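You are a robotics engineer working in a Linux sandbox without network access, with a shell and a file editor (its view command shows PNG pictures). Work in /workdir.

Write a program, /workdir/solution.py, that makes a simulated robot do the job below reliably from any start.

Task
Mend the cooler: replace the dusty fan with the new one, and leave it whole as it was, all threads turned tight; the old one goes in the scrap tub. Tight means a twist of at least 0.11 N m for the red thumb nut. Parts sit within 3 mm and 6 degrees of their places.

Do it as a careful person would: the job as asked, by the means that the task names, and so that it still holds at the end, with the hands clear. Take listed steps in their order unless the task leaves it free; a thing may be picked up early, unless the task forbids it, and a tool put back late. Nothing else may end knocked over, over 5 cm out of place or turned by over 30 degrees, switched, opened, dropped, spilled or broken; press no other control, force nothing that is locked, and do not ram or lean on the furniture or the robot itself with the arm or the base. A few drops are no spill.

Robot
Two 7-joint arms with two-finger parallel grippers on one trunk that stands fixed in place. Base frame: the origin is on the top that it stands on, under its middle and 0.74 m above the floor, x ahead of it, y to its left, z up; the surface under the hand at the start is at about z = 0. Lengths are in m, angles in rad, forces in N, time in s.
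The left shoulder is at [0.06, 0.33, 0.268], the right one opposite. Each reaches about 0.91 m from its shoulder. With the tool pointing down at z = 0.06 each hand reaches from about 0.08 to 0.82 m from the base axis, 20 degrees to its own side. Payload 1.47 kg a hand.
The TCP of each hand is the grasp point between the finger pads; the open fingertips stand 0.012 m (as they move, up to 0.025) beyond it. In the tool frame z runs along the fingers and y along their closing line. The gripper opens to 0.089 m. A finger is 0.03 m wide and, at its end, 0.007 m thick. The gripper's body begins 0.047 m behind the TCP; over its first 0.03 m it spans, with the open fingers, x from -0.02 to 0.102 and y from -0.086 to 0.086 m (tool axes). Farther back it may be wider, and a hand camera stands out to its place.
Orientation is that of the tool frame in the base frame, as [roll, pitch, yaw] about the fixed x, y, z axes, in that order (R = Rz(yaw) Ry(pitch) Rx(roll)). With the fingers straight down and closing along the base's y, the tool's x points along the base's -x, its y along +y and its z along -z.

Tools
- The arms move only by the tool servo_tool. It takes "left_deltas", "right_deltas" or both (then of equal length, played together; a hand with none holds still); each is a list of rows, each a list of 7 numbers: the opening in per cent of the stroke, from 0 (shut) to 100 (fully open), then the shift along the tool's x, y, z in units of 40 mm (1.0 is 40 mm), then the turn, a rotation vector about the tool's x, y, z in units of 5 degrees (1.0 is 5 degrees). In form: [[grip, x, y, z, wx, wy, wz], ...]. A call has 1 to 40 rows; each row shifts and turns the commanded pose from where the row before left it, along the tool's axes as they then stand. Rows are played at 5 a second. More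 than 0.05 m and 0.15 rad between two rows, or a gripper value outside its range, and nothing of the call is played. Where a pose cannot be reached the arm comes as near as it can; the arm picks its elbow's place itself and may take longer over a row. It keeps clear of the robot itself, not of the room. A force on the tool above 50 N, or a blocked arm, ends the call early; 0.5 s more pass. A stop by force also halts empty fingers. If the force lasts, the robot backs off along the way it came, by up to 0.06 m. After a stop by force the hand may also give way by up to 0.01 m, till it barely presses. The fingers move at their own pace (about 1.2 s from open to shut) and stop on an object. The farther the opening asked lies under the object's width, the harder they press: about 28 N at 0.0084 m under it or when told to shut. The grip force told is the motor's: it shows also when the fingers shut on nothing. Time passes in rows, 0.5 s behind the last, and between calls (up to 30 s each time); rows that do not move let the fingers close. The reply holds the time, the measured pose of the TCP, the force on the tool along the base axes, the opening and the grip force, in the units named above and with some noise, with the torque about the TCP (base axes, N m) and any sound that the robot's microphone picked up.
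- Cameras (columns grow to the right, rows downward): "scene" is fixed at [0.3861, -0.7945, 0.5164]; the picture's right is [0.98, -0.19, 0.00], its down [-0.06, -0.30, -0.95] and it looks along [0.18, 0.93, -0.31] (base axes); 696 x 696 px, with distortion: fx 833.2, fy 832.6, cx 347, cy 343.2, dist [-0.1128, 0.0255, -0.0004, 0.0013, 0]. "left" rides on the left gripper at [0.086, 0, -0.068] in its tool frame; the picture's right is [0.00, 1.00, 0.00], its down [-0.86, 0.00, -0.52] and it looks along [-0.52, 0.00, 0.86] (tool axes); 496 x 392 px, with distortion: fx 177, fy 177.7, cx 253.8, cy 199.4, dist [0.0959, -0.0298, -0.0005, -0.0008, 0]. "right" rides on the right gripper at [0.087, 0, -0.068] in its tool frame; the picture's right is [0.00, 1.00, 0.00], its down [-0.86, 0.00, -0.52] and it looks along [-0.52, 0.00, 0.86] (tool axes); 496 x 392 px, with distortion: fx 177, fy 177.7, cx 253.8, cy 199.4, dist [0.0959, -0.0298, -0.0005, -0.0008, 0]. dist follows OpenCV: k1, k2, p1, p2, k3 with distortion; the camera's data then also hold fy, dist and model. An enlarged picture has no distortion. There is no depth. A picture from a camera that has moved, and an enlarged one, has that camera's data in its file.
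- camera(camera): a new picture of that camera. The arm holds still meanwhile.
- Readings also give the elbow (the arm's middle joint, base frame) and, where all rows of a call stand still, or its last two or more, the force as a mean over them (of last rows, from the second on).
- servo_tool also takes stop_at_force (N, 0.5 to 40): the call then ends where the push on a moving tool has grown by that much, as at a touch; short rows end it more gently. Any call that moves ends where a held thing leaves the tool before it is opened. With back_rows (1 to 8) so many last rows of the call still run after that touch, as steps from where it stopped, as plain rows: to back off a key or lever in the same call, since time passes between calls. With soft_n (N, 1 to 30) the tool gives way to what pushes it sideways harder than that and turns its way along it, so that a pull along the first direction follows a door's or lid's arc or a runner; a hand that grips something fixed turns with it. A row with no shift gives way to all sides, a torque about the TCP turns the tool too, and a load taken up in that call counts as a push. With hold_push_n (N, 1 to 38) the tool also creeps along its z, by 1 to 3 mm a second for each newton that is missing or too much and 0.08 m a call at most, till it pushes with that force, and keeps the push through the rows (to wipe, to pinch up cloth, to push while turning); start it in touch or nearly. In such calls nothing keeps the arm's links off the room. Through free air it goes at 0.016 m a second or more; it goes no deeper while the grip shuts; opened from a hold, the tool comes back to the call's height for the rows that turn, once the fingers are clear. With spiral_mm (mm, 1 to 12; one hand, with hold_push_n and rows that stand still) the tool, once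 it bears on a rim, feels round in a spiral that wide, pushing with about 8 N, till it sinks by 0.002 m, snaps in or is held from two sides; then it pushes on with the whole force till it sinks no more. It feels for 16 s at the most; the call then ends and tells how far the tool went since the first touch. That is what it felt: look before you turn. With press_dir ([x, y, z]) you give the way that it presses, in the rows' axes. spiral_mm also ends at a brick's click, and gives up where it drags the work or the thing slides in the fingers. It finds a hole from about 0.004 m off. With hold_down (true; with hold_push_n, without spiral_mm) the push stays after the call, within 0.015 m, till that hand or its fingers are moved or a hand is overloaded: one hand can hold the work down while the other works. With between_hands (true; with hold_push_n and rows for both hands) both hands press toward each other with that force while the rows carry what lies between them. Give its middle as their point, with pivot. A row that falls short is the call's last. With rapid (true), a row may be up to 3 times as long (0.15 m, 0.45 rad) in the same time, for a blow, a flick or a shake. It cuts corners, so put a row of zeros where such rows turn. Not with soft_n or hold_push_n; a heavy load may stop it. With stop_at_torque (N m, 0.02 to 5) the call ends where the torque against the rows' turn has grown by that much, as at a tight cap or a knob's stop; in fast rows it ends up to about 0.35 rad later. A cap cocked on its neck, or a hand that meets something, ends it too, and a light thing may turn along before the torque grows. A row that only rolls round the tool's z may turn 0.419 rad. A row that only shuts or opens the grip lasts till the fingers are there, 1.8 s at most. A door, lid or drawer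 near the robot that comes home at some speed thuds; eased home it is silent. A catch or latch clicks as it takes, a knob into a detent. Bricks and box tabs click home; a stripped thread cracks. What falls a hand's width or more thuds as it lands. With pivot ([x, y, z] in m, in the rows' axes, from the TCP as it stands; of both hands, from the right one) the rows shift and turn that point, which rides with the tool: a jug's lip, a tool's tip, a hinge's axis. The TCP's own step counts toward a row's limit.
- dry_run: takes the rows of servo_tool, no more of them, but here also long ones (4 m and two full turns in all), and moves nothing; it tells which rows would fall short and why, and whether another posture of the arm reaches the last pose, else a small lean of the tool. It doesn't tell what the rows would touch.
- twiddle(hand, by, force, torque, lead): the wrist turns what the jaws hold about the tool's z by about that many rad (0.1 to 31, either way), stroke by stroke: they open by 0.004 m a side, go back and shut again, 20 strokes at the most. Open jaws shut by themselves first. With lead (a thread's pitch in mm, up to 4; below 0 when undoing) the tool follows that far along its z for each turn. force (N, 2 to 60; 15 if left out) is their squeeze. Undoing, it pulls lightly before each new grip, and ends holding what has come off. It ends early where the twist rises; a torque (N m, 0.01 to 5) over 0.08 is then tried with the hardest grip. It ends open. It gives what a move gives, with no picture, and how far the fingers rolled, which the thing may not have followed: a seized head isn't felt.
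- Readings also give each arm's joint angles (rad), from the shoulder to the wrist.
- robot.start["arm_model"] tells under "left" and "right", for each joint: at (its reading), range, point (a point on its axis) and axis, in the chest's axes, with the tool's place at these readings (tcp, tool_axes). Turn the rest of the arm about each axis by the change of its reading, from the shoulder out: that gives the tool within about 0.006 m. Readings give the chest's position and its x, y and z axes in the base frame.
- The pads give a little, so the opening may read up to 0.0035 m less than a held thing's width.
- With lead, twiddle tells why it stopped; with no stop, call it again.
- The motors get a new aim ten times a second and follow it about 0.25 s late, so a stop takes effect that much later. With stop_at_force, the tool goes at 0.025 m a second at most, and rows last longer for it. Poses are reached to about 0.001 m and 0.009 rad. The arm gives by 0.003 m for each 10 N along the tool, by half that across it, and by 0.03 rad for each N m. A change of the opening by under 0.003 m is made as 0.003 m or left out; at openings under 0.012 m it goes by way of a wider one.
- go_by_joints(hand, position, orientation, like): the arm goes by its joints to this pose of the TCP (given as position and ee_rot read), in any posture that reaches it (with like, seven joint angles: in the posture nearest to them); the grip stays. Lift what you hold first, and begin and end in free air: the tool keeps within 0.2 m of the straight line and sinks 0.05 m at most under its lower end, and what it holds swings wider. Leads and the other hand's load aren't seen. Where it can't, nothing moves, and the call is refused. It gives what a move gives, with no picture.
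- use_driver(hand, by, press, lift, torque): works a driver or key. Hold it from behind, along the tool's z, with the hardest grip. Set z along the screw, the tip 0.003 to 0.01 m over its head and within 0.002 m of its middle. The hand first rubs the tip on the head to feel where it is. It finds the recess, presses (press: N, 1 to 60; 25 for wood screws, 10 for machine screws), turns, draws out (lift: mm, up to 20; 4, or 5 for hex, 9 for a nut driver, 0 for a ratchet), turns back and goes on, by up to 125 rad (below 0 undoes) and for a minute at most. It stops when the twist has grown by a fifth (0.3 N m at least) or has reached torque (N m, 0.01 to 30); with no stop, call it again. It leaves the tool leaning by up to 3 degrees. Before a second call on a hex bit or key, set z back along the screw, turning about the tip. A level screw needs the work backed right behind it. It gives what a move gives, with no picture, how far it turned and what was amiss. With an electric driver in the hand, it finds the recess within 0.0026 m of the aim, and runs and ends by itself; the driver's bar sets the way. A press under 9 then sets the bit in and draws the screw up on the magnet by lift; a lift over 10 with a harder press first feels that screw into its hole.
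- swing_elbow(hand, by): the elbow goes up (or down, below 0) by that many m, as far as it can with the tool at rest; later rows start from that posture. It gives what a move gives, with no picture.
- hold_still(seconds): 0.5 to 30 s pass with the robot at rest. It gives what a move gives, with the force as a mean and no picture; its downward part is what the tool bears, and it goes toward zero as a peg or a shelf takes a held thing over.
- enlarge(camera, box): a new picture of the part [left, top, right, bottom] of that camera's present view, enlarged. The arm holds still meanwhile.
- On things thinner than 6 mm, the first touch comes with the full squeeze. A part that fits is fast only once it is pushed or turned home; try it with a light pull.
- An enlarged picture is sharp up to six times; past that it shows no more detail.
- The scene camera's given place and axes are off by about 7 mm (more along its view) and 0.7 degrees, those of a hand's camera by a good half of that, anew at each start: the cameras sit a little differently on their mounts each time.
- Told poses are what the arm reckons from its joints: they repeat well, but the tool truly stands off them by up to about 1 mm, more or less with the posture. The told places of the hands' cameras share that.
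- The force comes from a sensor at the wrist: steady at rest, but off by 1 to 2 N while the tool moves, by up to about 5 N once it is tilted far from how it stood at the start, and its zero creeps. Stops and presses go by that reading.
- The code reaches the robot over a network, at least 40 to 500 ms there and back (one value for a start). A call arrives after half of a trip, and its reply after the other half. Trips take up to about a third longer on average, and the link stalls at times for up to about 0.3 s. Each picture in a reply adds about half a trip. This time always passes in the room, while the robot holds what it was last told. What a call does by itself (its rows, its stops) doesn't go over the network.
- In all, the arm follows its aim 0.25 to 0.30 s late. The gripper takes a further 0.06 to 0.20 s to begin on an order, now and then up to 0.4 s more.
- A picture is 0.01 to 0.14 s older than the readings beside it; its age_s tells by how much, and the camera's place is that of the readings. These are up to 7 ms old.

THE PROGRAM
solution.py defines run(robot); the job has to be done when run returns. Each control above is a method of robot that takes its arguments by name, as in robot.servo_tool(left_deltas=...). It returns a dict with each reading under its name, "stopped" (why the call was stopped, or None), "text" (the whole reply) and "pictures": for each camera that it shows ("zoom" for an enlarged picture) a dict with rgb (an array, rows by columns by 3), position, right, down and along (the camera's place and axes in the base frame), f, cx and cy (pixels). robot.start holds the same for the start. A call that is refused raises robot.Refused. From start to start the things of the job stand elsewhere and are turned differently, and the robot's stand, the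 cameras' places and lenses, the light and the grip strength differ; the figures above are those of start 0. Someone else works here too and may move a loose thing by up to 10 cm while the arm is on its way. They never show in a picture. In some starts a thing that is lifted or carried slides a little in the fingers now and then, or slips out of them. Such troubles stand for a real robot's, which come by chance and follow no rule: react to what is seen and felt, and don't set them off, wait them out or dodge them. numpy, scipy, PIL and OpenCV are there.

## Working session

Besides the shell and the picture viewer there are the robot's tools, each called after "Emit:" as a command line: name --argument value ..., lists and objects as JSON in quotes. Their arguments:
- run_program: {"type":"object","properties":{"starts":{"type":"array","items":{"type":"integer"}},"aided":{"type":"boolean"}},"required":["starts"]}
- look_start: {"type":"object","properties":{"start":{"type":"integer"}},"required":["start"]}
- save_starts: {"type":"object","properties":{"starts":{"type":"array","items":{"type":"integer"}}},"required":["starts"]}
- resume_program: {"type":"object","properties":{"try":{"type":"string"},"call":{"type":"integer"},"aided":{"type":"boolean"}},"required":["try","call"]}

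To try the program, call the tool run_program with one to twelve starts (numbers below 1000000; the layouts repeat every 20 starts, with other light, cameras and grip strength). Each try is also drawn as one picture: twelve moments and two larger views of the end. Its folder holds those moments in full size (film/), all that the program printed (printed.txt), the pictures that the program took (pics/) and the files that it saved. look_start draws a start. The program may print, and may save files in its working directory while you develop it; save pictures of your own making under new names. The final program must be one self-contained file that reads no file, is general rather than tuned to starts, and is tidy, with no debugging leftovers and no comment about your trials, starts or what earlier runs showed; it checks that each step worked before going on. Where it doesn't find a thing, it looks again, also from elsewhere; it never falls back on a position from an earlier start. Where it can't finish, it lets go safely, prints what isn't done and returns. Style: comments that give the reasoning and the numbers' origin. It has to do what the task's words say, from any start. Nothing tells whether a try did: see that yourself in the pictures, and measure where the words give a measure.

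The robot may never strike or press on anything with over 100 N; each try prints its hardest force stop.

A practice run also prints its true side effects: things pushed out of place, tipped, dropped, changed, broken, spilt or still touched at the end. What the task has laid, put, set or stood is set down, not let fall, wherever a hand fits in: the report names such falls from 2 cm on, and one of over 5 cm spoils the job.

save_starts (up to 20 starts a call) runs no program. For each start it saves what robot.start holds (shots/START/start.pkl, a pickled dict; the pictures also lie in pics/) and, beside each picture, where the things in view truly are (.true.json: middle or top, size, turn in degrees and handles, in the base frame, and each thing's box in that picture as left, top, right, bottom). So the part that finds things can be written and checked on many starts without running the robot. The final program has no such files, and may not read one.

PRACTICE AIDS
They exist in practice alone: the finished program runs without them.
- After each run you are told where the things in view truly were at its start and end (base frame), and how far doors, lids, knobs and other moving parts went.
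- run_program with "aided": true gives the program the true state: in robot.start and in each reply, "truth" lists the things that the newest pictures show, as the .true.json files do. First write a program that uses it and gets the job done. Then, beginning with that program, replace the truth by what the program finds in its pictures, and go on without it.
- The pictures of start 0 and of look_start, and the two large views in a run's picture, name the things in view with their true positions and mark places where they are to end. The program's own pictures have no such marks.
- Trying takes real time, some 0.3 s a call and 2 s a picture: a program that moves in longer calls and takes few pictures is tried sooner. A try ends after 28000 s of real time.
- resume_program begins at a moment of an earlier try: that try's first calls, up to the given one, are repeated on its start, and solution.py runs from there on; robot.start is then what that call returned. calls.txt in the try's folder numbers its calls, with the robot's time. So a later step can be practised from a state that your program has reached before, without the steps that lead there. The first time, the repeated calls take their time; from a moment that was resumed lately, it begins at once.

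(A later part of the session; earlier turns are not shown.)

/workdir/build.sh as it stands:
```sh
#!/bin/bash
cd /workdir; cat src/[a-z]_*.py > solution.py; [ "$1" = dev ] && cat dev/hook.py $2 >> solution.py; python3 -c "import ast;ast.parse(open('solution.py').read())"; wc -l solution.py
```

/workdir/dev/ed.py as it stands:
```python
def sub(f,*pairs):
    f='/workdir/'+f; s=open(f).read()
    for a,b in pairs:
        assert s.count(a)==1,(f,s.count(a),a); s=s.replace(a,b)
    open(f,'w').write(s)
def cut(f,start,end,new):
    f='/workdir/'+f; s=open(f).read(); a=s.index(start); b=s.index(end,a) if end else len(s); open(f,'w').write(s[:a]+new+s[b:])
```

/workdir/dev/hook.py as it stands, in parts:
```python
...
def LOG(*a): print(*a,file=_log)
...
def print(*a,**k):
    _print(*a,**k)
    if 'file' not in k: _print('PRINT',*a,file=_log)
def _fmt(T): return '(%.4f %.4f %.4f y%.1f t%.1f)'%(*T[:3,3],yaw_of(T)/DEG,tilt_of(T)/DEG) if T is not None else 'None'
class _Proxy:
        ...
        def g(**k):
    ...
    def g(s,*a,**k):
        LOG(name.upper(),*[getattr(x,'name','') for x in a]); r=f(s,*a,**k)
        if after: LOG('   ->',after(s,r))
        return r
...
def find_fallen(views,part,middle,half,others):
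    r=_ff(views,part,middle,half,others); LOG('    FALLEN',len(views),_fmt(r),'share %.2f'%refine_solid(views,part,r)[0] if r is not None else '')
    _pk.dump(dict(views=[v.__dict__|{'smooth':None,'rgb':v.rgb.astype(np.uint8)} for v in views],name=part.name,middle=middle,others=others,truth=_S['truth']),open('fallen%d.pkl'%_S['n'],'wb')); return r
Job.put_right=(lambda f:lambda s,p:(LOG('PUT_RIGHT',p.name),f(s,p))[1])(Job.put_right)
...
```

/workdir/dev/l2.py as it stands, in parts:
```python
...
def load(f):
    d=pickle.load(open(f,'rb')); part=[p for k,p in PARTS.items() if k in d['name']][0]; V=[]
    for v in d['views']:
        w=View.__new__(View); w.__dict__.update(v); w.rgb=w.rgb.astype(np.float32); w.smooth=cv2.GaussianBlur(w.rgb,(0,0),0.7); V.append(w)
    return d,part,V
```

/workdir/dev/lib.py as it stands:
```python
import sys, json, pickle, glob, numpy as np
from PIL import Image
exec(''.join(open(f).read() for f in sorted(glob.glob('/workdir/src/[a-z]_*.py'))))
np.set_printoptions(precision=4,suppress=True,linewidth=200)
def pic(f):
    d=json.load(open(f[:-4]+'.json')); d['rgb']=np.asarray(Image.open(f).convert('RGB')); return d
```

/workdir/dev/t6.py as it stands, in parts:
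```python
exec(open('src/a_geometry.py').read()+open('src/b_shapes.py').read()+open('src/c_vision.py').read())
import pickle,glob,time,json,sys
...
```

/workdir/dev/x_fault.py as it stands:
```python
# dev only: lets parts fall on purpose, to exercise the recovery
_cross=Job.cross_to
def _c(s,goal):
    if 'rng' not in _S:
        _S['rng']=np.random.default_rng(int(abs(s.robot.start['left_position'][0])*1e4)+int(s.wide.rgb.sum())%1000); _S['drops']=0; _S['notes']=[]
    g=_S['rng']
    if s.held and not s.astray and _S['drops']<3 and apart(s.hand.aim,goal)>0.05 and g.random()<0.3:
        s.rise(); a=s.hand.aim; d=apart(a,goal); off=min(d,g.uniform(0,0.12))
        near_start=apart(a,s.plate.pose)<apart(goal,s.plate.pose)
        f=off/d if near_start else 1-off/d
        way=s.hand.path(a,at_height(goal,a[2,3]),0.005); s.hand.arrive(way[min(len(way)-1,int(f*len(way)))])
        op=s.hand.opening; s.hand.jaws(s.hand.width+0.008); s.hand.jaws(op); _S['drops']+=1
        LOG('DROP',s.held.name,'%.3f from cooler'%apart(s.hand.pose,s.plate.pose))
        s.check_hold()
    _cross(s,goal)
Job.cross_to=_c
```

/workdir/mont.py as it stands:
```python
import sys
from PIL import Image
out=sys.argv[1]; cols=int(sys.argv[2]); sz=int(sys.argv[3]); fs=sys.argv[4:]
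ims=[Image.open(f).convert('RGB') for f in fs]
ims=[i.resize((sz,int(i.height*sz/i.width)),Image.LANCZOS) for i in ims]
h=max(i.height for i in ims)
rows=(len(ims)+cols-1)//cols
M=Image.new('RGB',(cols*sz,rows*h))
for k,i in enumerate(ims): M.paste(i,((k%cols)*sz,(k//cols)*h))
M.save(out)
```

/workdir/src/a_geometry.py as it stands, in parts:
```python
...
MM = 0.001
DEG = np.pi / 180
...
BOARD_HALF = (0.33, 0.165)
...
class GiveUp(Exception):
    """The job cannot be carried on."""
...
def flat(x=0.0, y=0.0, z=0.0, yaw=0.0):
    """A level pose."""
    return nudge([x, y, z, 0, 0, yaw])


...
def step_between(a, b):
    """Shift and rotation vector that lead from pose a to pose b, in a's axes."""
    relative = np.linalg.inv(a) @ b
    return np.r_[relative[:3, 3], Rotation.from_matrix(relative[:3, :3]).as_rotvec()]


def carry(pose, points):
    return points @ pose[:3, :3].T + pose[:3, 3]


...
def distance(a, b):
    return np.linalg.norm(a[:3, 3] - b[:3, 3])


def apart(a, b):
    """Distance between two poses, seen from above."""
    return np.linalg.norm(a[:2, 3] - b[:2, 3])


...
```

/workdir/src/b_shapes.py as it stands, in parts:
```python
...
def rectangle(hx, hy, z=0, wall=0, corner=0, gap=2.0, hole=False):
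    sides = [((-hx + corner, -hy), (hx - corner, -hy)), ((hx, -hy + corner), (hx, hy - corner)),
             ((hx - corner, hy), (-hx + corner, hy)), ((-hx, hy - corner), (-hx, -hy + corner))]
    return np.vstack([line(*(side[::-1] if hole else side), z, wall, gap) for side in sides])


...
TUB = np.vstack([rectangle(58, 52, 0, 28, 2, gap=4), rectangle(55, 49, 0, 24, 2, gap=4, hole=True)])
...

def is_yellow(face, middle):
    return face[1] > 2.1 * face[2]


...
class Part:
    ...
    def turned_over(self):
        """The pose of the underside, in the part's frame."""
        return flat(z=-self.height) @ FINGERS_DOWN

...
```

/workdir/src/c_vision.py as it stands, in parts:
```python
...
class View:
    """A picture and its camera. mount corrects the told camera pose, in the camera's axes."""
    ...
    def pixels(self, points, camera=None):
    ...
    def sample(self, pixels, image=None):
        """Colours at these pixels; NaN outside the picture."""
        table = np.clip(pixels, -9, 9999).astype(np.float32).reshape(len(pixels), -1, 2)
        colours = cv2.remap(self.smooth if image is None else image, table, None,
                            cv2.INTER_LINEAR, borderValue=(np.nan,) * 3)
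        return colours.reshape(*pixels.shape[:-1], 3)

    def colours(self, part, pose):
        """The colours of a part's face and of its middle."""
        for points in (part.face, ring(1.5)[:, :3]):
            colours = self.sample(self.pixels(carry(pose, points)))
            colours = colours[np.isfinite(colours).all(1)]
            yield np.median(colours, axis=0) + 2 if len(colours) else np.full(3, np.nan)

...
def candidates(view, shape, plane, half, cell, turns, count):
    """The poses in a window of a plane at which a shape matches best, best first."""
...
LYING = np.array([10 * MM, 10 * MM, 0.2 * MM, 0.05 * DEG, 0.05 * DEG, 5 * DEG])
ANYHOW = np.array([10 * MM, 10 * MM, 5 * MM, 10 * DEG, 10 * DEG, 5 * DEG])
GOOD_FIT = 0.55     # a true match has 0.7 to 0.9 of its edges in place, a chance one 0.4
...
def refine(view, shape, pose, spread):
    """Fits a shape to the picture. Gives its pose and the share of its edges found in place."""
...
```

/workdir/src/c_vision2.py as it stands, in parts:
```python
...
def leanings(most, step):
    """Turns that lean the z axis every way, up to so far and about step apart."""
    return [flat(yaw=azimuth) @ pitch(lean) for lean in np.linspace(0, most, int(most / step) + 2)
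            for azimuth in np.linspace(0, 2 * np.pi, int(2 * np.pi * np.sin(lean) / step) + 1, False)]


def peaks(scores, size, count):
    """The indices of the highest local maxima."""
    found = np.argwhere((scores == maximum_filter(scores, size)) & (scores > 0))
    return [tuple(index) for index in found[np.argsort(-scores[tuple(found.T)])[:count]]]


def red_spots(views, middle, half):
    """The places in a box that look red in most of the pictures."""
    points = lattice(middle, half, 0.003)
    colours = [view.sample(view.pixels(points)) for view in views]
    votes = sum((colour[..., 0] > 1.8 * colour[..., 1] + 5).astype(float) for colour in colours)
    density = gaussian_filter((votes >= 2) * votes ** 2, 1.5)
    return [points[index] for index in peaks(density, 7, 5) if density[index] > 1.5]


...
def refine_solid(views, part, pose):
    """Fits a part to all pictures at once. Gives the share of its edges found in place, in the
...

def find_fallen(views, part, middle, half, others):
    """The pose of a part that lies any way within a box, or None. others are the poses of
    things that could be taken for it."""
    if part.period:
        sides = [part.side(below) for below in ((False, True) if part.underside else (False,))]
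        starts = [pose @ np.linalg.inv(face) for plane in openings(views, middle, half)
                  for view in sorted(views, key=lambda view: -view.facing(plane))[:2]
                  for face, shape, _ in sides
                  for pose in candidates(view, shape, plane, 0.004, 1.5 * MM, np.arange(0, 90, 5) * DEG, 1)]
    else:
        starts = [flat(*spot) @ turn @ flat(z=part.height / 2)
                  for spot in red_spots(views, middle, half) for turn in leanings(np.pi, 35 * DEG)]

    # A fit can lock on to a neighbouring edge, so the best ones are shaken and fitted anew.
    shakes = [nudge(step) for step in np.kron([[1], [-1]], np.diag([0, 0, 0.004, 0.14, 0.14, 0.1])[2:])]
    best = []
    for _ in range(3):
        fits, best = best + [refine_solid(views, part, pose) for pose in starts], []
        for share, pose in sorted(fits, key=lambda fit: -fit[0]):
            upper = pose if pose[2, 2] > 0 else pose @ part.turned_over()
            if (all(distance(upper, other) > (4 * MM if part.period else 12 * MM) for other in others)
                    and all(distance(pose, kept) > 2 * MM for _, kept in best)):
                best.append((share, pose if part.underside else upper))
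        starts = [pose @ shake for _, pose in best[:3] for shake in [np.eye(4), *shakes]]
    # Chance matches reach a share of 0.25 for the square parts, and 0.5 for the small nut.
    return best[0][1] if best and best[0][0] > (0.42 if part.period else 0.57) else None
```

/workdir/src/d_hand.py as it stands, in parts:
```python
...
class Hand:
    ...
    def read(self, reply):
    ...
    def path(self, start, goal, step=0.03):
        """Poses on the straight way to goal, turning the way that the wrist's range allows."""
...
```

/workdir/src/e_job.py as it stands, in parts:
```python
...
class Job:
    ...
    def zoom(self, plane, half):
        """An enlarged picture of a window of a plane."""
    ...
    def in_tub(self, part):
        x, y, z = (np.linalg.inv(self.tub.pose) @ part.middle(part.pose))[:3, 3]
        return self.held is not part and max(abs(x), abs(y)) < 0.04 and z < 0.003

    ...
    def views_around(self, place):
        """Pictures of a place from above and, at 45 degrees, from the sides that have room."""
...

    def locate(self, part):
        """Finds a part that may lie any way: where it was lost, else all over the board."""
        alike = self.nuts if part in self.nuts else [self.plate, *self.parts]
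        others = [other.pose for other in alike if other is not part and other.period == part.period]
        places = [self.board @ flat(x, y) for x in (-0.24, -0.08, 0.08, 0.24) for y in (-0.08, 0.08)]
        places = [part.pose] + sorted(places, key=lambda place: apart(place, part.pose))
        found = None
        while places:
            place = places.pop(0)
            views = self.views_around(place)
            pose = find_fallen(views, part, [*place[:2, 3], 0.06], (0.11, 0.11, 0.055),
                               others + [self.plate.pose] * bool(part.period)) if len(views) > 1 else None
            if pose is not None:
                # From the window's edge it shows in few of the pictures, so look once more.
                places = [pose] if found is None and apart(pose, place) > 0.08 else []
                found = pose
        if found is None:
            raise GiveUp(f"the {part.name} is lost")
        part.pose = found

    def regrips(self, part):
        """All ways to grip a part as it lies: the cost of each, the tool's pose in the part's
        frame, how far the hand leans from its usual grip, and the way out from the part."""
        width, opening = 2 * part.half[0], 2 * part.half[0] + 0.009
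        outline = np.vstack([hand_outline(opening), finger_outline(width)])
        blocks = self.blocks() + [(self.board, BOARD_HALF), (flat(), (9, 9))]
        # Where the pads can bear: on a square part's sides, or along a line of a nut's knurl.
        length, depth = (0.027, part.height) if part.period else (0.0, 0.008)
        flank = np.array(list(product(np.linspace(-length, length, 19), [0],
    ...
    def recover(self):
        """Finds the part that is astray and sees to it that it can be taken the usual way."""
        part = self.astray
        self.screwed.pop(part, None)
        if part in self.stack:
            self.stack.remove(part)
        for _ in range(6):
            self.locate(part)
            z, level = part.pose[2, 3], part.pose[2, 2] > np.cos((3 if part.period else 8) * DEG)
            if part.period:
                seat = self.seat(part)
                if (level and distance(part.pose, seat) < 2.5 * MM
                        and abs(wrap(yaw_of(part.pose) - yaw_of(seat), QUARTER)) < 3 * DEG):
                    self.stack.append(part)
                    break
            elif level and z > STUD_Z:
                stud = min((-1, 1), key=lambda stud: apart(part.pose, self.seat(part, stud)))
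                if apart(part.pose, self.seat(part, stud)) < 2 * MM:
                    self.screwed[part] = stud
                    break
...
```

View /workdir/view/m.png

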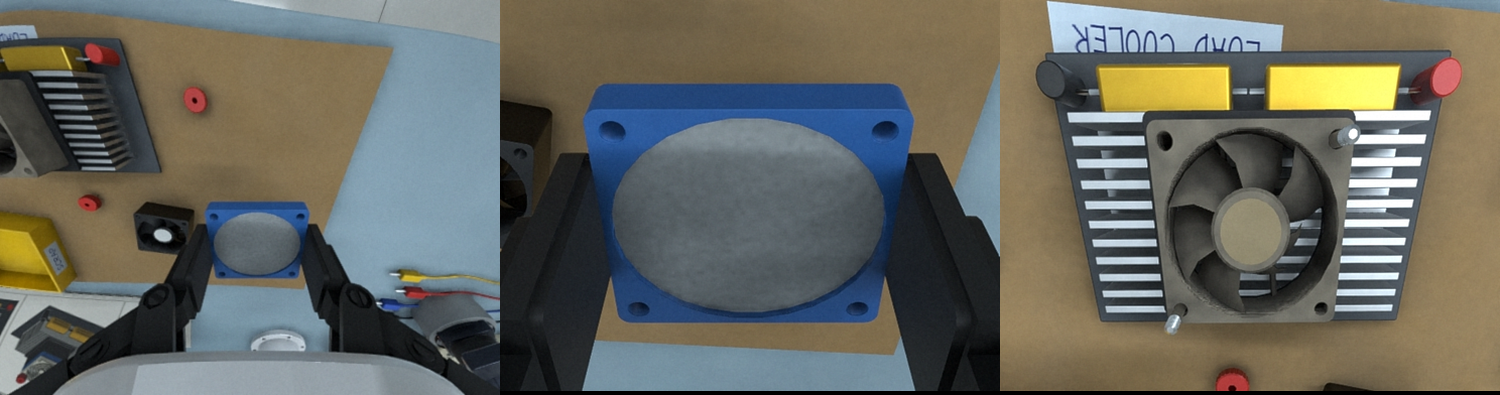

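```bash
cd /workdir; python3 mont.py view/m.png 4 390 runs/031_start3/pics/{189,197,199,201}_zoom.png; cat > /tmp/a.py <<'E'
exec(open('/workdir/dev/lib.py').read())
st=pickle.load(open('/workdir/runs/031_start3/state202.pkl','rb'))
tub=Part("scrap tub", TUB, (0.058, 0.052), 0.028, np.pi,rectangle(45, 40, -24, gap=20)[:, :3], is_yellow)
for n in (189,197,199,201):
    v=View(pic(f'/workdir/runs/031_start3/pics/{n}_zoom.png'),st['mount']); P=st['poses']['scrap tub']
    print(n,list(v.colours(tub,P)),refine(v,TUB,P,LYING)[1])
    for c in list(candidates(v,TUB,P,0.02,0.5*MM,np.arange(-9,10,1.5)*DEG,12))[:5]: print('    ',(step_between(P,c)*1e3).round(0)[[0,1,5]],is_yellow(*v.colours(tub,c)),round(refine(v,TUB,c,LYING)[1],2))
E
python3 /tmp/a.py
```

```text
189 [array([143.882 , 125.8531,  60.0603], dtype=float32), array([199.0667, 174.3825,  75.1225], dtype=float32)] 0.7112040843778443
     [ 0.  1. -0.] False 0.69
     [ 3.  1. -0.] True 0.65
     [ 0. -2. -0.] True 0.62
     [-8.  1. -0.] True 0.4
     [ 0. -8. -0.] True 0.45
197 [array([106.8154,  92.6155,  53.3711], dtype=float32), array([122.1352, 116.2761,  95.1736], dtype=float32)] 0.7334259181346708
     [ 0.  1. -0.] False 0.73
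     [ 0. -8. -0.] False 0.45
     [-8.  1. -0.] False 0.59
     [ 0.  9. -0.] False 0.44
     [-11.   1.  -0.] False 0.58
199 [array([124.1894, 107.681 ,  65.3564], dtype=float32), array([135.7639, 129.9999, 106.6497], dtype=float32)] 0.9061083747345267
     [ 1.  1. -0.] False 0.91
     [-19.   1.  -0.] False 0.49
     [ 0. 19. -0.] False 0.39
     [  1. -18.  -0.] False 0.42
     [ 15. -20. 131.] False 0.19
201 [array([113.7809, 100.3168,  58.1141], dtype=float32), array([121.2854, 115.3058,  94.5633], dtype=float32)] 0.9867961105791111
     [ 0.  1. -0.] False 0.99
     [-13.   1.  -0.] False 0.49
     [  0. -18.  -0.] False 0.48
     [ 0. 20. -0.] False 0.5
     [ 0. 15. -0.] False 0.44
```

View /workdir/view/m.png

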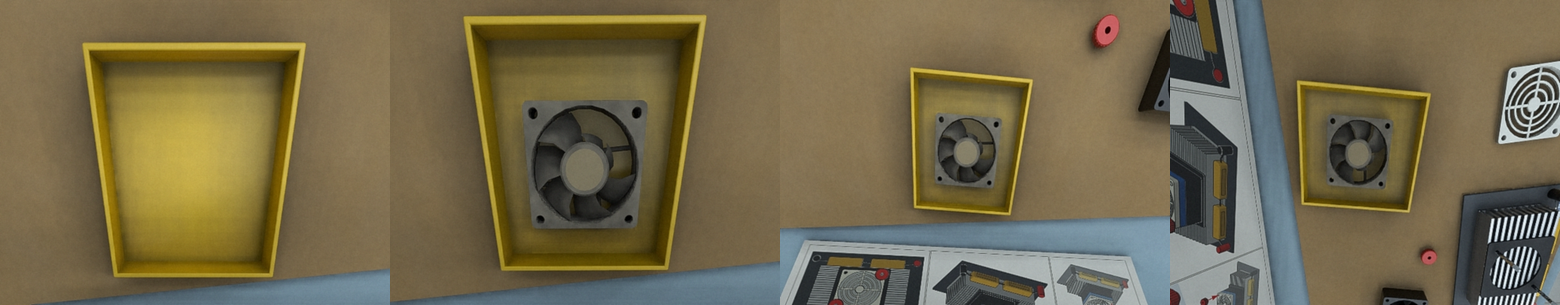

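```bash
cd /workdir; ls -d runs/02[2-4]* runs/03* | tr '\n' ' '; cat > /tmp/a.py <<'E'
exec(open('/workdir/dev/lib.py').read())
import os
for run in sorted(glob.glob('/workdir/runs/02[24]_*')+glob.glob('/workdir/runs/03*')):
    S=sorted(glob.glob(run+'/state*.pkl'),key=lambda f:int(f.split('state')[-1][:-4]))
    if len(S)<8: continue
    st=pickle.load(open(S[7],'rb')); P=st['poses']['scrap tub']; R=[]
    for f in sorted(glob.glob(run+'/pics/*zoom.png')):
        j=json.load(open(f[:-4]+'.json'))
        if np.linalg.norm(np.array(j['position'])[:2]-P[:2,3])>0.35: continue
        v=View(pic(f),st['mount']); px=v.pixels(carry(P,TUB[:,:3]))
        if px.min()<0 or (px.max(0)>v.rgb.shape[1::-1]).any(): continue
        Q,s=refine(v,TUB,P,ANYHOW)
        if s<0.6: continue
        row=[]
        for pts in (rectangle(45,40,-24,gap=20),rectangle(56.5,50.5,0,gap=20),rectangle(55,49,-8,gap=20)):
            c=np.nanmedian(v.sample(v.pixels(carry(Q,pts[:,:3]))),0)+2; row+=[c[1]/c[2]]
        row+=[c[0]/c[1]]
        R.append(row)
    b=np.exp(st['board_tint'])
    if R: print(run[-12:],len(R),'min G/B floor,rim,wall',np.min(R,0)[:3].round(2),'R/G %.2f'%np.max(R,0)[3],'board G/B %.2f R/G %.2f'%(b[1]/b[2],b[0]/b[1]))
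E
python3 /tmp/a.py
```

```text
runs/022_start103 runs/022_start109 runs/022_start11 runs/023_start11 runs/024_start103 runs/024_start109 runs/024_start11 runs/024_start114 runs/030_start109 runs/031_start1 runs/031_start2 runs/031_start3 runs/031_start4 024_start103 2 min G/B floor,rim,wall [2.26 2.49 5.93] R/G 1.40 board G/B 1.41 R/G 1.22
024_start109 2 min G/B floor,rim,wall [2.51 2.81 8.08] R/G 1.35 board G/B 1.47 R/G 1.21
024_start114 2 min G/B floor,rim,wall [2.5  2.82 9.4 ] R/G 1.43 board G/B 1.46 R/G 1.25
030_start109 3 min G/B floor,rim,wall [2.16 2.76 8.01] R/G 1.35 board G/B 1.47 R/G 1.21
s/031_start2 8 min G/B floor,rim,wall [1.82 2.34 7.31] R/G 1.40 board G/B 1.44 R/G 1.20
s/031_start3 18 min G/B floor,rim,wall [1.65 2.21 4.08] R/G 1.31 board G/B 1.36 R/G 1.15
s/031_start4 16 min G/B floor,rim,wall [1.97 2.29 4.77] R/G 1.46 board G/B 1.51 R/G 1.24
```

```bash
cd /workdir; cat > /tmp/e.py <<'E'
import sys; sys.path.insert(0,'dev'); from ed import *
cut('src/e_job.py','    def locate(self, part):','    def regrips(self, part):','''    def could_be(self, part, pose):
        """False where something else is known to be that looks like the part: another nut or a
        binding post, another square part or the plate, or a picture in the leaflet."""
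        middle = part.middle(pose)
        off_board = np.any(np.abs(step_between(self.board, middle)[:2]) > BOARD_HALF)
        if off_board and middle[2, 3] > max(part.half) + 0.01:
            return False
        others = [other.pose for other in (self.plate, *self.parts) if other is not part]
        if part.period:
            upper = pose if pose[2, 2] > 0 else pose @ part.turned_over()
            return all(distance(upper, other) > 4 * MM for other in others)
        alike = [nut.pose for nut in self.nuts if nut is not part]
        alike += [self.plate.pose @ flat(x, -0.042) for x in (-0.073, 0.073)]
        return all(apart(middle, other) > 9 * MM for other in alike)

    def look_around(self, part, place, half):
        """The best match for a part that lies any way near a place: its share and its pose."""
        views = self.views_around(place)
        if len(views) < 2:
            return 0.0, None
        return find_fallen(views, part, [*place[:2, 3], 0.06], (half, half, 0.055), self.could_be)

    def locate(self, part):
        """Finds a part that may lie any way: where it was lost, else all over the board.

        Chance matches reach a share of 0.25 or so. A doubtful match, or one near the pictures'
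        edges, is looked at once more with the cameras aimed at it.
        """
        places = [self.board @ flat(x, y) for x in (-0.25, -0.08, 0.08, 0.25) for y in (-0.09, 0.09)]
        for place in [part.pose] + sorted(places, key=lambda place: apart(place, part.pose)):
            share, pose = self.look_around(part, place, 0.11 if part.period else 0.2)  # nuts roll
            if share > 0.28 and (share < GOOD_FIT or apart(pose, place) > 0.08):
                share, pose = self.look_around(part, part.middle(pose), 0.045)
            if share > 0.42:
                part.pose = pose
                return
        raise GiveUp(f"the {part.name} is lost")

''')
sub('src/e_job.py',('rectangle(45, 40, -24, gap=20)[:, :3], is_yellow)','rectangle(55, 49, -8, gap=20)[:, :3], is_yellow)'),
('''            if part.period:
                seat = self.seat(part)
''','''            if part is self.old_fan and level and self.in_tub(part):
                break
            if part.period:
                seat = self.seat(part)
'''))
sub('src/b_shapes.py',('''def is_yellow(face, middle):
''','''def is_yellow(face, middle):
    """Read on the tub's walls, where the ratio is over 4; glare can bleach its floor."""
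'''),('return face[1] > 2.1 * face[2]','return face[1] > 2.3 * face[2]'))
sub('src/c_vision2.py',('''def find_fallen(views, part, middle, half, others):
    """The pose of a part that lies any way within a box, or None. others are the poses of
    things that could be taken for it."""''','''def find_fallen(views, part, middle, half, could_be):
    """The best match for a part that lies any way within a box: its share and its pose."""'''),
('''        starts = [flat(*spot) @ turn @ flat(z=part.height / 2)
                  for spot in red_spots(views, middle, half) for turn in leanings(np.pi, 35 * DEG)]
''','''        spots = [spot for spot in red_spots(views, middle, half) if could_be(part, flat(*spot))]
        starts = [flat(*spot) @ turn @ flat(z=part.height / 2)
                  for spot in spots[:3] for turn in leanings(np.pi, 35 * DEG)]
'''),
('peaks(density, 7, 5)','peaks(density, 7, 9)'),
('''            upper = pose if pose[2, 2] > 0 else pose @ part.turned_over()
            if (all(distance(upper, other) > (4 * MM if part.period else 12 * MM) for other in others)
                    and all(distance(pose, kept) > 2 * MM for _, kept in best)):
                best.append((share, pose if part.underside else upper))
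''','''            if pose[2, 2] < 0 and part.underside is None:
                pose = pose @ part.turned_over()
            if could_be(part, pose) and all(distance(pose, kept) > 2 * MM for _, kept in best):
                best.append((share, pose))
'''),
('''    # Chance matches reach a share of 0.25 for the square parts, and 0.5 for the small nut.
    return best[0][1] if best and best[0][0] > (0.42 if part.period else 0.57) else None''','''    return best[0] if best else (0.0, None)'''))
sub('dev/hook.py',('''LOG('    FALLEN',len(views),_fmt(r),'share %.2f'%refine_solid(views,part,r)[0] if r is not None else '')''','''LOG('    FALLEN',len(views),_fmt(r[1]),'share %.2f'%r[0])'''),('others=others,','half=half,'))
E
python3 /tmp/e.py; cat dev/ed.py | head -20; sed -i 's/\[:8\]/[:8]/' dev/hook.py; ./build.sh dev dev/x_fault.py
```

```text
def sub(f,*pairs):
    f='/workdir/'+f; s=open(f).read()
    for a,b in pairs:
        assert s.count(a)==1,(f,s.count(a),a); s=s.replace(a,b)
    open(f,'w').write(s)
def cut(f,start,end,new):
    f='/workdir/'+f; s=open(f).read(); a=s.index(start); b=s.index(end,a) if end else len(s); open(f,'w').write(s[:a]+new+s[b:])
1750 solution.py
```

Emit:
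run_program --starts '[1,5,6,7,8,9]' --aided true

```text
start 1: the program ran to its end; ended at 1154 s after 344 calls; force stops 0; side effects: none; picture: runs/032_start1/film.png
truly, at the start (base frame, m): dummy load middle [0.563, 0.277, 0.053], turned 62.0 degrees; new fan middle [0.408, 0.062, 0.021], turned 118.0 degrees; blue dust filter middle [0.561, 0.278, 0.082], turned 62.0 degrees; white finger guard middle [0.561, 0.278, 0.09], turned 62.0 degrees; red thumb nut middle [0.571, 0.244, 0.1], turned 62.0 degrees; red thumb nut middle [0.55, 0.312, 0.1], turned 62.0 degrees; dusty fan middle [0.561, 0.278, 0.066], turned 62.0 degrees; scrap tub top [0.701, 0.413, 0.012], turned 46.0 degrees; cooler leaflet middle [0.336, 0.545, 0.133], turned 57.0 degrees; cooler project board middle [0.543, 0.281, 0.004], turned 46.0 degrees; scrap tub middle [0.701, 0.413, 0.022], turned 46.0 degrees
truly, at the end (base frame, m): dummy load middle [0.557, 0.276, 0.053], turned 60.0 degrees; new fan middle [0.554, 0.278, 0.065], turned 151.0 degrees; blue dust filter middle [0.554, 0.278, 0.082], turned -119.0 degrees; white finger guard middle [0.554, 0.278, 0.09], turned 61.0 degrees; red thumb nut middle [0.564, 0.244, 0.1], turned 95.0 degrees; red thumb nut middle [0.545, 0.312, 0.1], turned -27.0 degrees; dusty fan middle [0.703, 0.412, 0.025], turned 136.0 degrees; scrap tub top [0.701, 0.413, 0.012], turned 46.0 degrees; cooler project board middle [0.543, 0.281, 0.004], turned 46.0 degrees; cooler leaflet middle [0.336, 0.545, 0.133], turned 57.0 degrees; scrap tub middle [0.701, 0.413, 0.022], turned 46.0 degrees
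Trying again: the dust filter slipped out of the fingers.
Trying again: the dust filter slipped out of the fingers.
Trying again: the dusty fan slipped out of the fingers.
The cooler is mended.
sim time 1154.4 calls 344 cpu 79

start 5: the program ran to its end; ended at 1660 s after 627 calls; force stops 0; side effects: none; picture: runs/032_start5/film.png
truly, at the start (base frame, m): dummy load middle [0.564, 0.308, 0.053], turned 48.0 degrees; new fan middle [0.399, 0.211, 0.021], turned -91.0 degrees; blue dust filter middle [0.562, 0.31, 0.082], turned 48.0 degrees; white finger guard middle [0.562, 0.31, 0.09], turned 48.0 degrees; red thumb nut middle [0.564, 0.275, 0.1], turned 48.0 degrees; red thumb nut middle [0.56, 0.346, 0.1], turned 48.0 degrees; dusty fan middle [0.562, 0.31, 0.066], turned 48.0 degrees; scrap tub top [0.707, 0.446, 0.012], turned 45.0 degrees; cooler leaflet middle [0.352, 0.571, 0.133], turned 39.0 degrees; cooler project board middle [0.548, 0.315, 0.004], turned 45.0 degrees; scrap tub middle [0.707, 0.446, 0.022], turned 45.0 degrees
truly, at the end (base frame, m): dummy load middle [0.562, 0.309, 0.053], turned 49.0 degrees; new fan middle [0.559, 0.311, 0.065], turned -131.0 degrees; blue dust filter middle [0.559, 0.311, 0.082], turned 49.0 degrees; white finger guard middle [0.559, 0.311, 0.09], turned -41.0 degrees; red thumb nut middle [0.562, 0.276, 0.1], turned 122.0 degrees; red thumb nut middle [0.557, 0.346, 0.1], turned -165.0 degrees; dusty fan middle [0.708, 0.446, 0.025], turned 45.0 degrees; scrap tub top [0.707, 0.446, 0.012], turned 45.0 degrees; cooler project board middle [0.548, 0.315, 0.004], turned 45.0 degrees; cooler leaflet middle [0.352, 0.571, 0.133], turned 39.0 degrees; scrap tub middle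 [0.707, 0.446, 0.022], turned 45.0 degrees
Trying again: the first thumb nut slipped out of the fingers.
Trying again: the second thumb nut slipped out of the fingers.
Trying again: the jaws did not close on the second thumb nut.
Trying again: the second thumb nut slipped out of the fingers.
Trying again: the finger guard slipped out of the fingers.
The cooler is mended.
sim time 1660.0 calls 627 cpu 147

start 6: the program ran to its end; ended at 1813 s after 579 calls; force stops 0; side effects: none; picture: runs/032_start6/film.png
truly, at the start (base frame, m): dummy load middle [0.492, 0.297, 0.053], turned 63.0 degrees; new fan middle [0.531, 0.142, 0.021], turned -92.0 degrees; blue dust filter middle [0.489, 0.298, 0.082], turned 63.0 degrees; white finger guard middle [0.489, 0.298, 0.09], turned 63.0 degrees; red thumb nut middle [0.5, 0.264, 0.1], turned 63.0 degrees; red thumb nut middle [0.478, 0.332, 0.1], turned 63.0 degrees; dusty fan middle [0.489, 0.298, 0.066], turned 63.0 degrees; scrap tub top [0.701, 0.426, 0.012], turned 45.0 degrees; cooler leaflet middle [0.301, 0.516, 0.133], turned 42.0 degrees; cooler project board middle [0.543, 0.294, 0.004], turned 45.0 degrees
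truly, at the end (base frame, m): dummy load middle [0.491, 0.297, 0.053], turned 63.0 degrees; new fan middle [0.488, 0.298, 0.065], turned 154.0 degrees; blue dust filter middle [0.488, 0.298, 0.082], turned -116.0 degrees; white finger guard middle [0.488, 0.298, 0.09], turned -116.0 degrees; red thumb nut middle [0.499, 0.265, 0.1], turned -147.0 degrees; red thumb nut middle [0.477, 0.332, 0.1], turned -16.0 degrees; dusty fan middle [0.702, 0.425, 0.025], turned -44.0 degrees; scrap tub top [0.701, 0.426, 0.012], turned 45.0 degrees; cooler project board middle [0.543, 0.294, 0.004], turned 45.0 degrees; cooler leaflet middle [0.301, 0.516, 0.133], turned 42.0 degrees; scrap tub middle [0.701, 0.426, 0.022], turned 45.0 degrees
Trying again: the second thumb nut slipped out of the fingers.
Trying again: the finger guard slipped out of the fingers.
Trying again: the dusty fan slipped out of the fingers.
Trying again: the dusty fan slipped out of the fingers.
Trying again: the new fan slipped out of the fingers.
Trying again: the new fan slipped out of the fingers.
Trying again: the dust filter slipped out of the fingers.
The cooler is mended.
sim time 1813.0 calls 579 cpu 284

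start 7: the program ran to its end; ended at 457 s after 180 calls; force stops 0; side effects: load nut on the floor; picture: runs/032_start7/film.png
truly, at the start (base frame, m): dummy load middle [0.524, 0.345, 0.053], turned 96.0 degrees; new fan middle [0.421, 0.111, 0.021], turned -100.0 degrees; blue dust filter middle [0.521, 0.344, 0.082], turned 96.0 degrees; white finger guard middle [0.521, 0.344, 0.09], turned 96.0 degrees; red thumb nut middle [0.548, 0.322, 0.1], turned 96.0 degrees; red thumb nut middle [0.493, 0.367, 0.1], turned 96.0 degrees; dusty fan middle [0.521, 0.344, 0.066], turned 96.0 degrees; scrap tub top [0.697, 0.419, 0.012], turned 43.0 degrees; cooler leaflet middle [0.314, 0.527, 0.133], turned 52.0 degrees; cooler project board middle [0.534, 0.293, 0.004], turned 43.0 degrees; scrap tub middle [0.697, 0.419, 0.022], turned 43.0 degrees
truly, at the end (base frame, m): dummy load middle [0.523, 0.344, 0.053], turned 95.0 degrees; new fan middle [0.421, 0.111, 0.021], turned -100.0 degrees; blue dust filter middle [0.52, 0.344, 0.083], turned 95.0 degrees; white finger guard middle [0.52, 0.344, 0.09], turned 95.0 degrees; red thumb nut middle [0.916, -0.637, -0.73], turned 152.0 degrees; red thumb nut middle [0.493, 0.367, 0.1], turned 96.0 degrees; dusty fan middle [0.52, 0.344, 0.066], turned 95.0 degrees; scrap tub top [0.697, 0.419, 0.012], turned 43.0 degrees; red banana plug middle [0.091, 0.027, 0.007], turned 45.0 degrees; blue banana plug middle [0.079, 0.072, 0.007], turned 45.0 degrees; black banana plug middle [0.041, 0.091, 0.007], turned 45.0 degrees; yellow banana plug middle [0.14, 0.02, 0.007], turned 45.0 degrees; bench voltmeter middle [-0.037, 0.164, 0.02], turned 45.0 degrees; cell test jig middle [-0.189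, 0.012, 0.029], turned 45.0 degrees; wiring chart middle [-0.317, 0.14, 0.133], turned 45.0 degrees
Trying again: the first thumb nut slipped out of the fingers.
Stopped: the first thumb nut is lost. Not done: take off the first thumb nut; take off the second thumb nut; take off the finger guard; take off the dust filter; put the dusty fan in the scrap tub; fit the new fan; fit the dust filter; fit the finger guard; screw on the first thumb nut; screw on the second thumb nut; tighten the first thumb nut; tighten the second thumb nut; check the cooler.
sim time 457.0 calls 180 cpu 19

start 8: the program ran to its end; ended at 1110 s after 357 calls; force stops 0; side effects: none; picture: runs/032_start8/film.png
truly, at the start (base frame, m): dummy load middle [0.557, 0.231, 0.053], turned 49.0 degrees; new fan middle [0.423, 0.303, 0.021], turned -62.0 degrees; blue dust filter middle [0.555, 0.233, 0.082], turned 49.0 degrees; white finger guard middle [0.555, 0.233, 0.09], turned 49.0 degrees; red thumb nut middle [0.557, 0.198, 0.1], turned 49.0 degrees; red thumb nut middle [0.553, 0.268, 0.1], turned 49.0 degrees; dusty fan middle [0.555, 0.233, 0.066], turned 49.0 degrees; scrap tub top [0.699, 0.419, 0.012], turned 46.0 degrees; cooler leaflet middle [0.353, 0.553, 0.133], turned 46.0 degrees; cooler project board middle [0.543, 0.285, 0.004], turned 46.0 degrees; scrap tub middle [0.699, 0.419, 0.022], turned 46.0 degrees; yellow banana plug middle [0.14, 0.02, 0.007], turned 45.0 degrees
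truly, at the end (base frame, m): dummy load middle [0.557, 0.231, 0.053], turned 48.0 degrees; new fan middle [0.555, 0.233, 0.065], turned -42.0 degrees; blue dust filter middle [0.555, 0.233, 0.082], turned 48.0 degrees; white finger guard middle [0.555, 0.233, 0.09], turned 138.0 degrees; red thumb nut middle [0.557, 0.198, 0.1], turned -54.0 degrees; red thumb nut middle [0.553, 0.269, 0.1], turned 94.0 degrees; dusty fan middle [0.699, 0.419, 0.025], turned -134.0 degrees; scrap tub top [0.699, 0.419, 0.012], turned 46.0 degrees; cooler project board middle [0.543, 0.285, 0.004], turned 46.0 degrees; scrap tub middle [0.699, 0.419, 0.022], turned 46.0 degrees; cooler leaflet middle [0.353, 0.553, 0.133], turned 46.0 degrees
Trying again: the finger guard slipped out of the fingers.
Trying again: the dusty fan slipped out of the fingers.
Trying again: the first thumb nut slipped out of the fingers.
The cooler is mended.
sim time 1109.6 calls 357 cpu 80

start 9: the program ran to its end; ended at 873 s after 284 calls; force stops 0; side effects: load fan old was dropped, not set down; picture: runs/032_start9/film.png
truly, at the start (base frame, m): dummy load middle [0.479, 0.32, 0.053], turned 38.0 degrees; new fan middle [0.479, 0.142, 0.021], turned 129.0 degrees; blue dust filter middle [0.477, 0.322, 0.082], turned 38.0 degrees; white finger guard middle [0.477, 0.322, 0.09], turned 38.0 degrees; red thumb nut middle [0.473, 0.287, 0.1], turned 38.0 degrees; red thumb nut middle [0.481, 0.357, 0.1], turned 38.0 degrees; dusty fan middle [0.477, 0.322, 0.066], turned 38.0 degrees; scrap tub top [0.713, 0.428, 0.012], turned 44.0 degrees; cooler leaflet middle [0.317, 0.527, 0.133], turned 44.0 degrees; cooler project board middle [0.552, 0.3, 0.004],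 turned 44.0 degrees; scrap tub middle [0.713, 0.428, 0.022], turned 44.0 degrees
truly, at the end (base frame, m): dummy load middle [0.478, 0.32, 0.053], turned 38.0 degrees; new fan middle [0.479, 0.142, 0.021], turned 129.0 degrees; blue dust filter middle [0.564, 0.215, 0.013], turned 38.0 degrees; white finger guard middle [0.361, 0.129, 0.012], turned 39.0 degrees; red thumb nut middle [0.598, 0.283, 0.014], turned 29.0 degrees; red thumb nut middle [0.376, 0.215, 0.014], turned 29.0 degrees; dusty fan middle [0.712, 0.429, 0.025], turned 43.0 degrees; scrap tub top [0.713, 0.428, 0.012], turned 44.0 degrees; cooler leaflet middle [0.317, 0.527, 0.133], turned 44.0 degrees; cooler project board middle [0.552, 0.3, 0.004], turned 44.0 degrees; scrap tub middle [0.713, 0.428, 0.022], turned 44.0 degrees
Trying again: the dusty fan slipped out of the fingers.
Stopped: the dusty fan is lost. Not done: put the dusty fan in the scrap tub; fit the new fan; fit the dust filter; fit the finger guard; screw on the first thumb nut; screw on the second thumb nut; tighten the first thumb nut; tighten the second thumb nut; check the cooler.
sim time 873.1 calls 284 cpu 184
```

```bash
cd /workdir; cat > dev/sum.sh <<'E'
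#!/bin/bash
for d in "$@"; do echo "== $d"; grep -h "^DROP\|LOCATED\|FALLEN\|PUT_RIGHT\|PRINT\|TRUTH\|blocked\|Trace\|Error" /workdir/runs/$d/log.txt | sed 's/^ *//; s/PRINT Trying again: the /!/; s/ out of the fingers.//; s/ (0[^)]*)//; s/FALLEN/F/; s/share //; s/LOCATED [a-z ]* up/L up/; s/ \[(\[.*//; s/PUT_RIGHT.*/PR/; s/ from cooler//; s/  */ /g' | cut -c1-110 | awk '/^DROP|^!/{printf "\n"} {printf "%s | ", $0}'; echo; done
E
chmod +x dev/sum.sh; dev/sum.sh 032_start{1,5,6,7,8,9}
```

```text
== 032_start1

DROP dust filter 0.020 | 
!dust filter slipped | F 6 0.86 | L up 1.00 ERR [ 0.1 0.9 -0.2] yaw -0.0 tilt 3 | PR | F 6 0.87 | L up 1.00 ERR [ 1. -0.1 -0.8] yaw 0.1 tilt 0 | 
DROP dust filter 0.107 | 
!dust filter slipped | F 6 0.88 | L up 1.00 ERR [ 0.1 0.6 -1. ] yaw -0.5 tilt 0 | 
DROP dusty fan 0.198 | 
!dusty fan slipped | F 3 0.71 | L up 1.00 ERR [-0.5 0.6 -1. ] yaw -0.2 tilt 180 | PRINT The cooler is mended. | 
== 032_start5

DROP first thumb nut 0.065 | 
!first thumb nut slipped | F 5 0.57 | L up 0.74 ERR [ 0.3 -0. 1.1] yaw 0.0 tilt 44 | PR | F 6 0.49 | F 6 0.49 | L up 0.99 ERR [-0.9 0.5 0.3] yaw 0.0 tilt 0 | 
DROP second thumb nut 0.119 | 
!second thumb nut slipped | F 3 0.66 | L up 0.04 ERR [ 0.3 -0.5 -1.8] yaw 0.0 tilt 90 | PR | 
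!jaws did not close on the second thumb nut. | F 3 0.69 | L up 0.00 ERR [ 0.5 -0.4 -2. ] yaw 0.0 tilt 90 | PR | F 6 0.55 | F 6 0.53 | L up -0.13 ERR [-1.4 -2.8 -0.6] yaw 0.0 tilt 90 | PR | F 6 0.53 | F 6 0.53 | L up 0.99 ERR [-0.2 0.6 0.6] yaw 0.0 tilt 0 | 
DROP second thumb nut 0.083 | 
!second thumb nut slipped | F 6 0.58 | L up 1.00 ERR [-1.3 0.8 -2.4] yaw 0.0 tilt 180 | PR | F 6 0.57 | L up 0.97 ERR [ 0.7 -0.9 -4.8] yaw 0.0 tilt 180 | PR | F 5 0.51 | F 5 0.55 | L up -1.00 ERR [ 0.3 -0. 0.4] yaw 0.0 tilt 180 | PR | F 6 0.59 | L up 0.05 ERR [-0.8 0.7 0.4] yaw 0.0 tilt 90 | PR | F 6 0.54 | F 6 0.58 | L up 1.00 ERR [-1.4 0.9 0.5] yaw 0.0 tilt 0 | 
!finger guard slipped | F 6 0.62 | L up 0.98 ERR [-1. 0.4 -0.1] yaw 0.1 tilt 11 | PR | F 6 0.65 | L up 1.00 ERR [-1. 0.9 0.2] yaw -0.1 tilt 0 | PRINT The cooler is mended. | 
== 032_start6

!second thumb nut slipped | F 6 0.71 | L up 1.00 ERR [-0.5 0.8 -1. ] yaw 0.0 tilt 0 | 
!finger guard slipped | F 6 0.74 | L up 0.93 ERR [ 0.2 2. -0.3] yaw 0.1 tilt 22 | PR | F 6 0.64 | L up 1.00 ERR [ 0.1 1.1 -1.3] yaw -0.2 tilt 0 | 
DROP dusty fan 0.020 | 
!dusty fan slipped | F 6 0.57 | L up 0.99 ERR [-0.2 1.6 -0.5] yaw 0.5 tilt 7 | PR | F 5 0.62 | L up 1.00 ERR [-0.7 1.5 -1.5] yaw 0.5 tilt 0 | TRUTH dusty fan | 
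DROP dusty fan 0.246 | 
!dusty fan slipped | F 3 0.64 | L up 1.00 ERR [-1.7 1.5 -1.5] yaw 0.7 tilt 0 | 
DROP new fan 0.044 | 
!new fan slipped | F 6 0.67 | F 6 0.62 | L up -1.00 ERR [ 0. 1.2 -1.5] yaw 0.0 tilt 180 | PR | 
!new fan slipped | F 6 0.60 | L up -1.00 ERR [-0.1 1.1 -1.8] yaw 0.1 tilt 180 | PR | F 6 0.52 | F 6 0.53 | L up -0.01 ERR [ 0.3 1.1 -0.6] yaw 5.9 tilt 90 | PR | F 6 0.55 | F 6 0.54 | L up 1.00 ERR [-0.4 1.7 -1.6] yaw 0.7 tilt 0 | 
!dust filter slipped | F 6 0.58 | L up 0.69 ERR [-0.5 1.3 -1.3] yaw -0.4 tilt 46 | PR | F 6 0.68 | L up 1.00 ERR [ 0. 1.1 -1.6] yaw 0.6 tilt 0 | PRINT The cooler is mended. | 
== 032_start7

DROP first thumb nut 0.115 | 
!first thumb nut slipped | F 4 None 0.00 | F 4 None 0.00 | F 6 None 0.00 | F 6 None 0.00 | F 2 0.83 | F 6 None 0.00 | F 3 0.67 | F 6 None 0.00 | #160 t420 servo n20 p=[0.2736, 0.2188, 0.2338] r=[-179.5 1.1 -32.7] F=[-0.2, 0.2, 0.1] Mz=0.0 w=0.0885 g=0.1 J | F 5 0.36 | #171 t442 servo n20 p=[0.2659, 0.2427, 0.1949] r=[-179.9 11.7 52.5] F=[0.0, 0.1, 0.2] Mz=0.01 w=0.0885 g=0.1 J | L up 1.00 ERR [134. -62.3 -86. ] yaw 0.0 tilt 0 | PRINT Stopped: the first thumb nut is lost. Not done: take off the first thumb nut; take off the second thumb  | 
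== 032_start8

DROP finger guard 0.069 | 
!finger guard slipped | F 6 0.93 | L up 1.00 ERR [ 0.1 0.5 -1.2] yaw -0.2 tilt 180 | 
DROP dusty fan 0.045 | 
!dusty fan slipped | F 6 0.70 | L up 0.99 ERR [ 0.4 -0.1 -0.6] yaw 0.1 tilt 7 | PR | F 6 0.75 | L up 1.00 ERR [ 0.4 0.8 -1.1] yaw 0.2 tilt 0 | 
DROP first thumb nut 0.008 | 
!first thumb nut slipped | F 6 0.84 | L up 1.00 ERR [ 0.2 0.7 -0.6] yaw 0.0 tilt 0 | PR | F 3 0.94 | L up 1.00 ERR [ 0.9 0.1 -0.8] yaw 0.0 tilt 0 | PRINT The cooler is mended. | 
== 032_start9

DROP dusty fan 0.259 | 
!dusty fan slipped | F 3 0.32 | F 3 0.28 | F 3 0.37 | F 3 0.26 | F 3 0.36 | F 3 0.27 | F 6 0.30 | F 6 0.26 | F 6 0.22 | F 6 0.26 | F 6 0.21 | #261 t806 servo n20 p=[0.2806, 0.2222, 0.2375] r=[-179.7 0.4 -40.1] F=[0.9, -0.7, 0.0] Mz=-0.01 w=0.0888 g=0.0 | F 5 0.29 | F 6 0.27 | L up 1.00 ERR [ 0.6 -1.3 -4.5] yaw 1.4 tilt 0 | PRINT Stopped: the dusty fan is lost. Not done: put the dusty fan in the scrap tub; fit the new fan; fit the d | 
```

```bash
cd /workdir; grep -h "blocked" runs/032_start{7,9}/log.txt | cut -c1-330; python3 - <<'E'
import pickle,numpy as np,glob
from PIL import Image
m=pickle.load(open('/workdir/shots/3/start.pkl','rb'))['arm_model']['left']
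print({k:np.round(np.array(v),3).tolist() for k,v in m.items() if k in('range','point','axis','at','tcp')})
rows=[]
F=sorted(glob.glob('/workdir/runs/032_start9/fallen*.pkl'),key=lambda f:int(f.split('fallen')[1][:-4]))[:2]
G=sorted(glob.glob('/workdir/runs/032_start5/fallen*.pkl'),key=lambda f:int(f.split('fallen')[1][:-4]))
print([g.split('fallen')[1] for g in G])
for f in F+[G[1],G[9],G[10]]:
    d=pickle.load(open(f,'rb'))
    rows.append([Image.fromarray(v['rgb']).resize((260,204)) for v in d['views']])
W=Image.new('RGB',(260*6,204*len(rows)))
for j,r in enumerate(rows):
    for i,m in enumerate(r): W.paste(m,(260*i,204*j))
W.save('/workdir/view/m.png')
E
```

```text
  #160 t420 servo n20  p=[0.2736, 0.2188, 0.2338] r=[-179.5    1.1  -32.7] F=[-0.2, 0.2, 0.1] Mz=0.0 w=0.0885 g=0.1 J=[32 -3 -3 75 -2] stopped in row 19 (left hand): the arm was blocked (forearm on something outside); the commanded pose is now the measured one
  #171 t442 servo n20  p=[0.2659, 0.2427, 0.1949] r=[-179.9   11.7   52.5] F=[0.0, 0.1, 0.2] Mz=0.01 w=0.0885 g=0.1 J=[17 -4  8 72 64] stopped in row 5 (left hand): the arm was blocked (forearm on something outside); the commanded pose is now the measured one
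  #261 t806 servo n20  p=[0.2806, 0.2222, 0.2375] r=[-179.7    0.4  -40.1] F=[0.9, -0.7, 0.0] Mz=-0.01 w=0.0888 g=0.0 J=[ 30  -3  -3  74 -11] stopped in row 20 (left hand): the arm was blocked (forearm on something outside); the commanded pose is now the measured one
{'at': [-0.993, -0.607, 0.56, 2.092, 0.308, 1.581, 2.628], 'range': [[-3.054, 3.054], [-2.025, 2.059], [-3.054, 3.054], [-0.052, 3.159], [-3.054, 3.054], [-1.658, 3.107], [-3.054, 3.054]], 'point': [[0.06, 0.33, 0.0], [0.06, 0.33, 0.0], [-0.031, 0.19, 0.241], [0.012, 0.205, 0.266], [0.321, 0.353, 0.344], [0.321, 0.353, 0.344], [0.387, 0.39, 0.246]], 'axis': [[0.0, 0.0, -1.0], [-0.838, 0.546, 0.0], [0.312, 0.478, -0.821], [-0.471, 0.828, 0.303], [-0.871, -0.492, -0.01], [-0.492, 0.871, -0.0], [-0.0, 0.0, 1.0]], 'tcp': [0.387, 0.39, 0.097]}
['50.pkl', '76.pkl', '90.pkl', '135.pkl', '157.pkl', '181.pkl', '194.pkl', '224.pkl', '236.pkl', '259.pkl', '282.pkl', '303.pkl', '315.pkl', '343.pkl', '371.pkl', '383.pkl', '511.pkl', '533.pkl']
```

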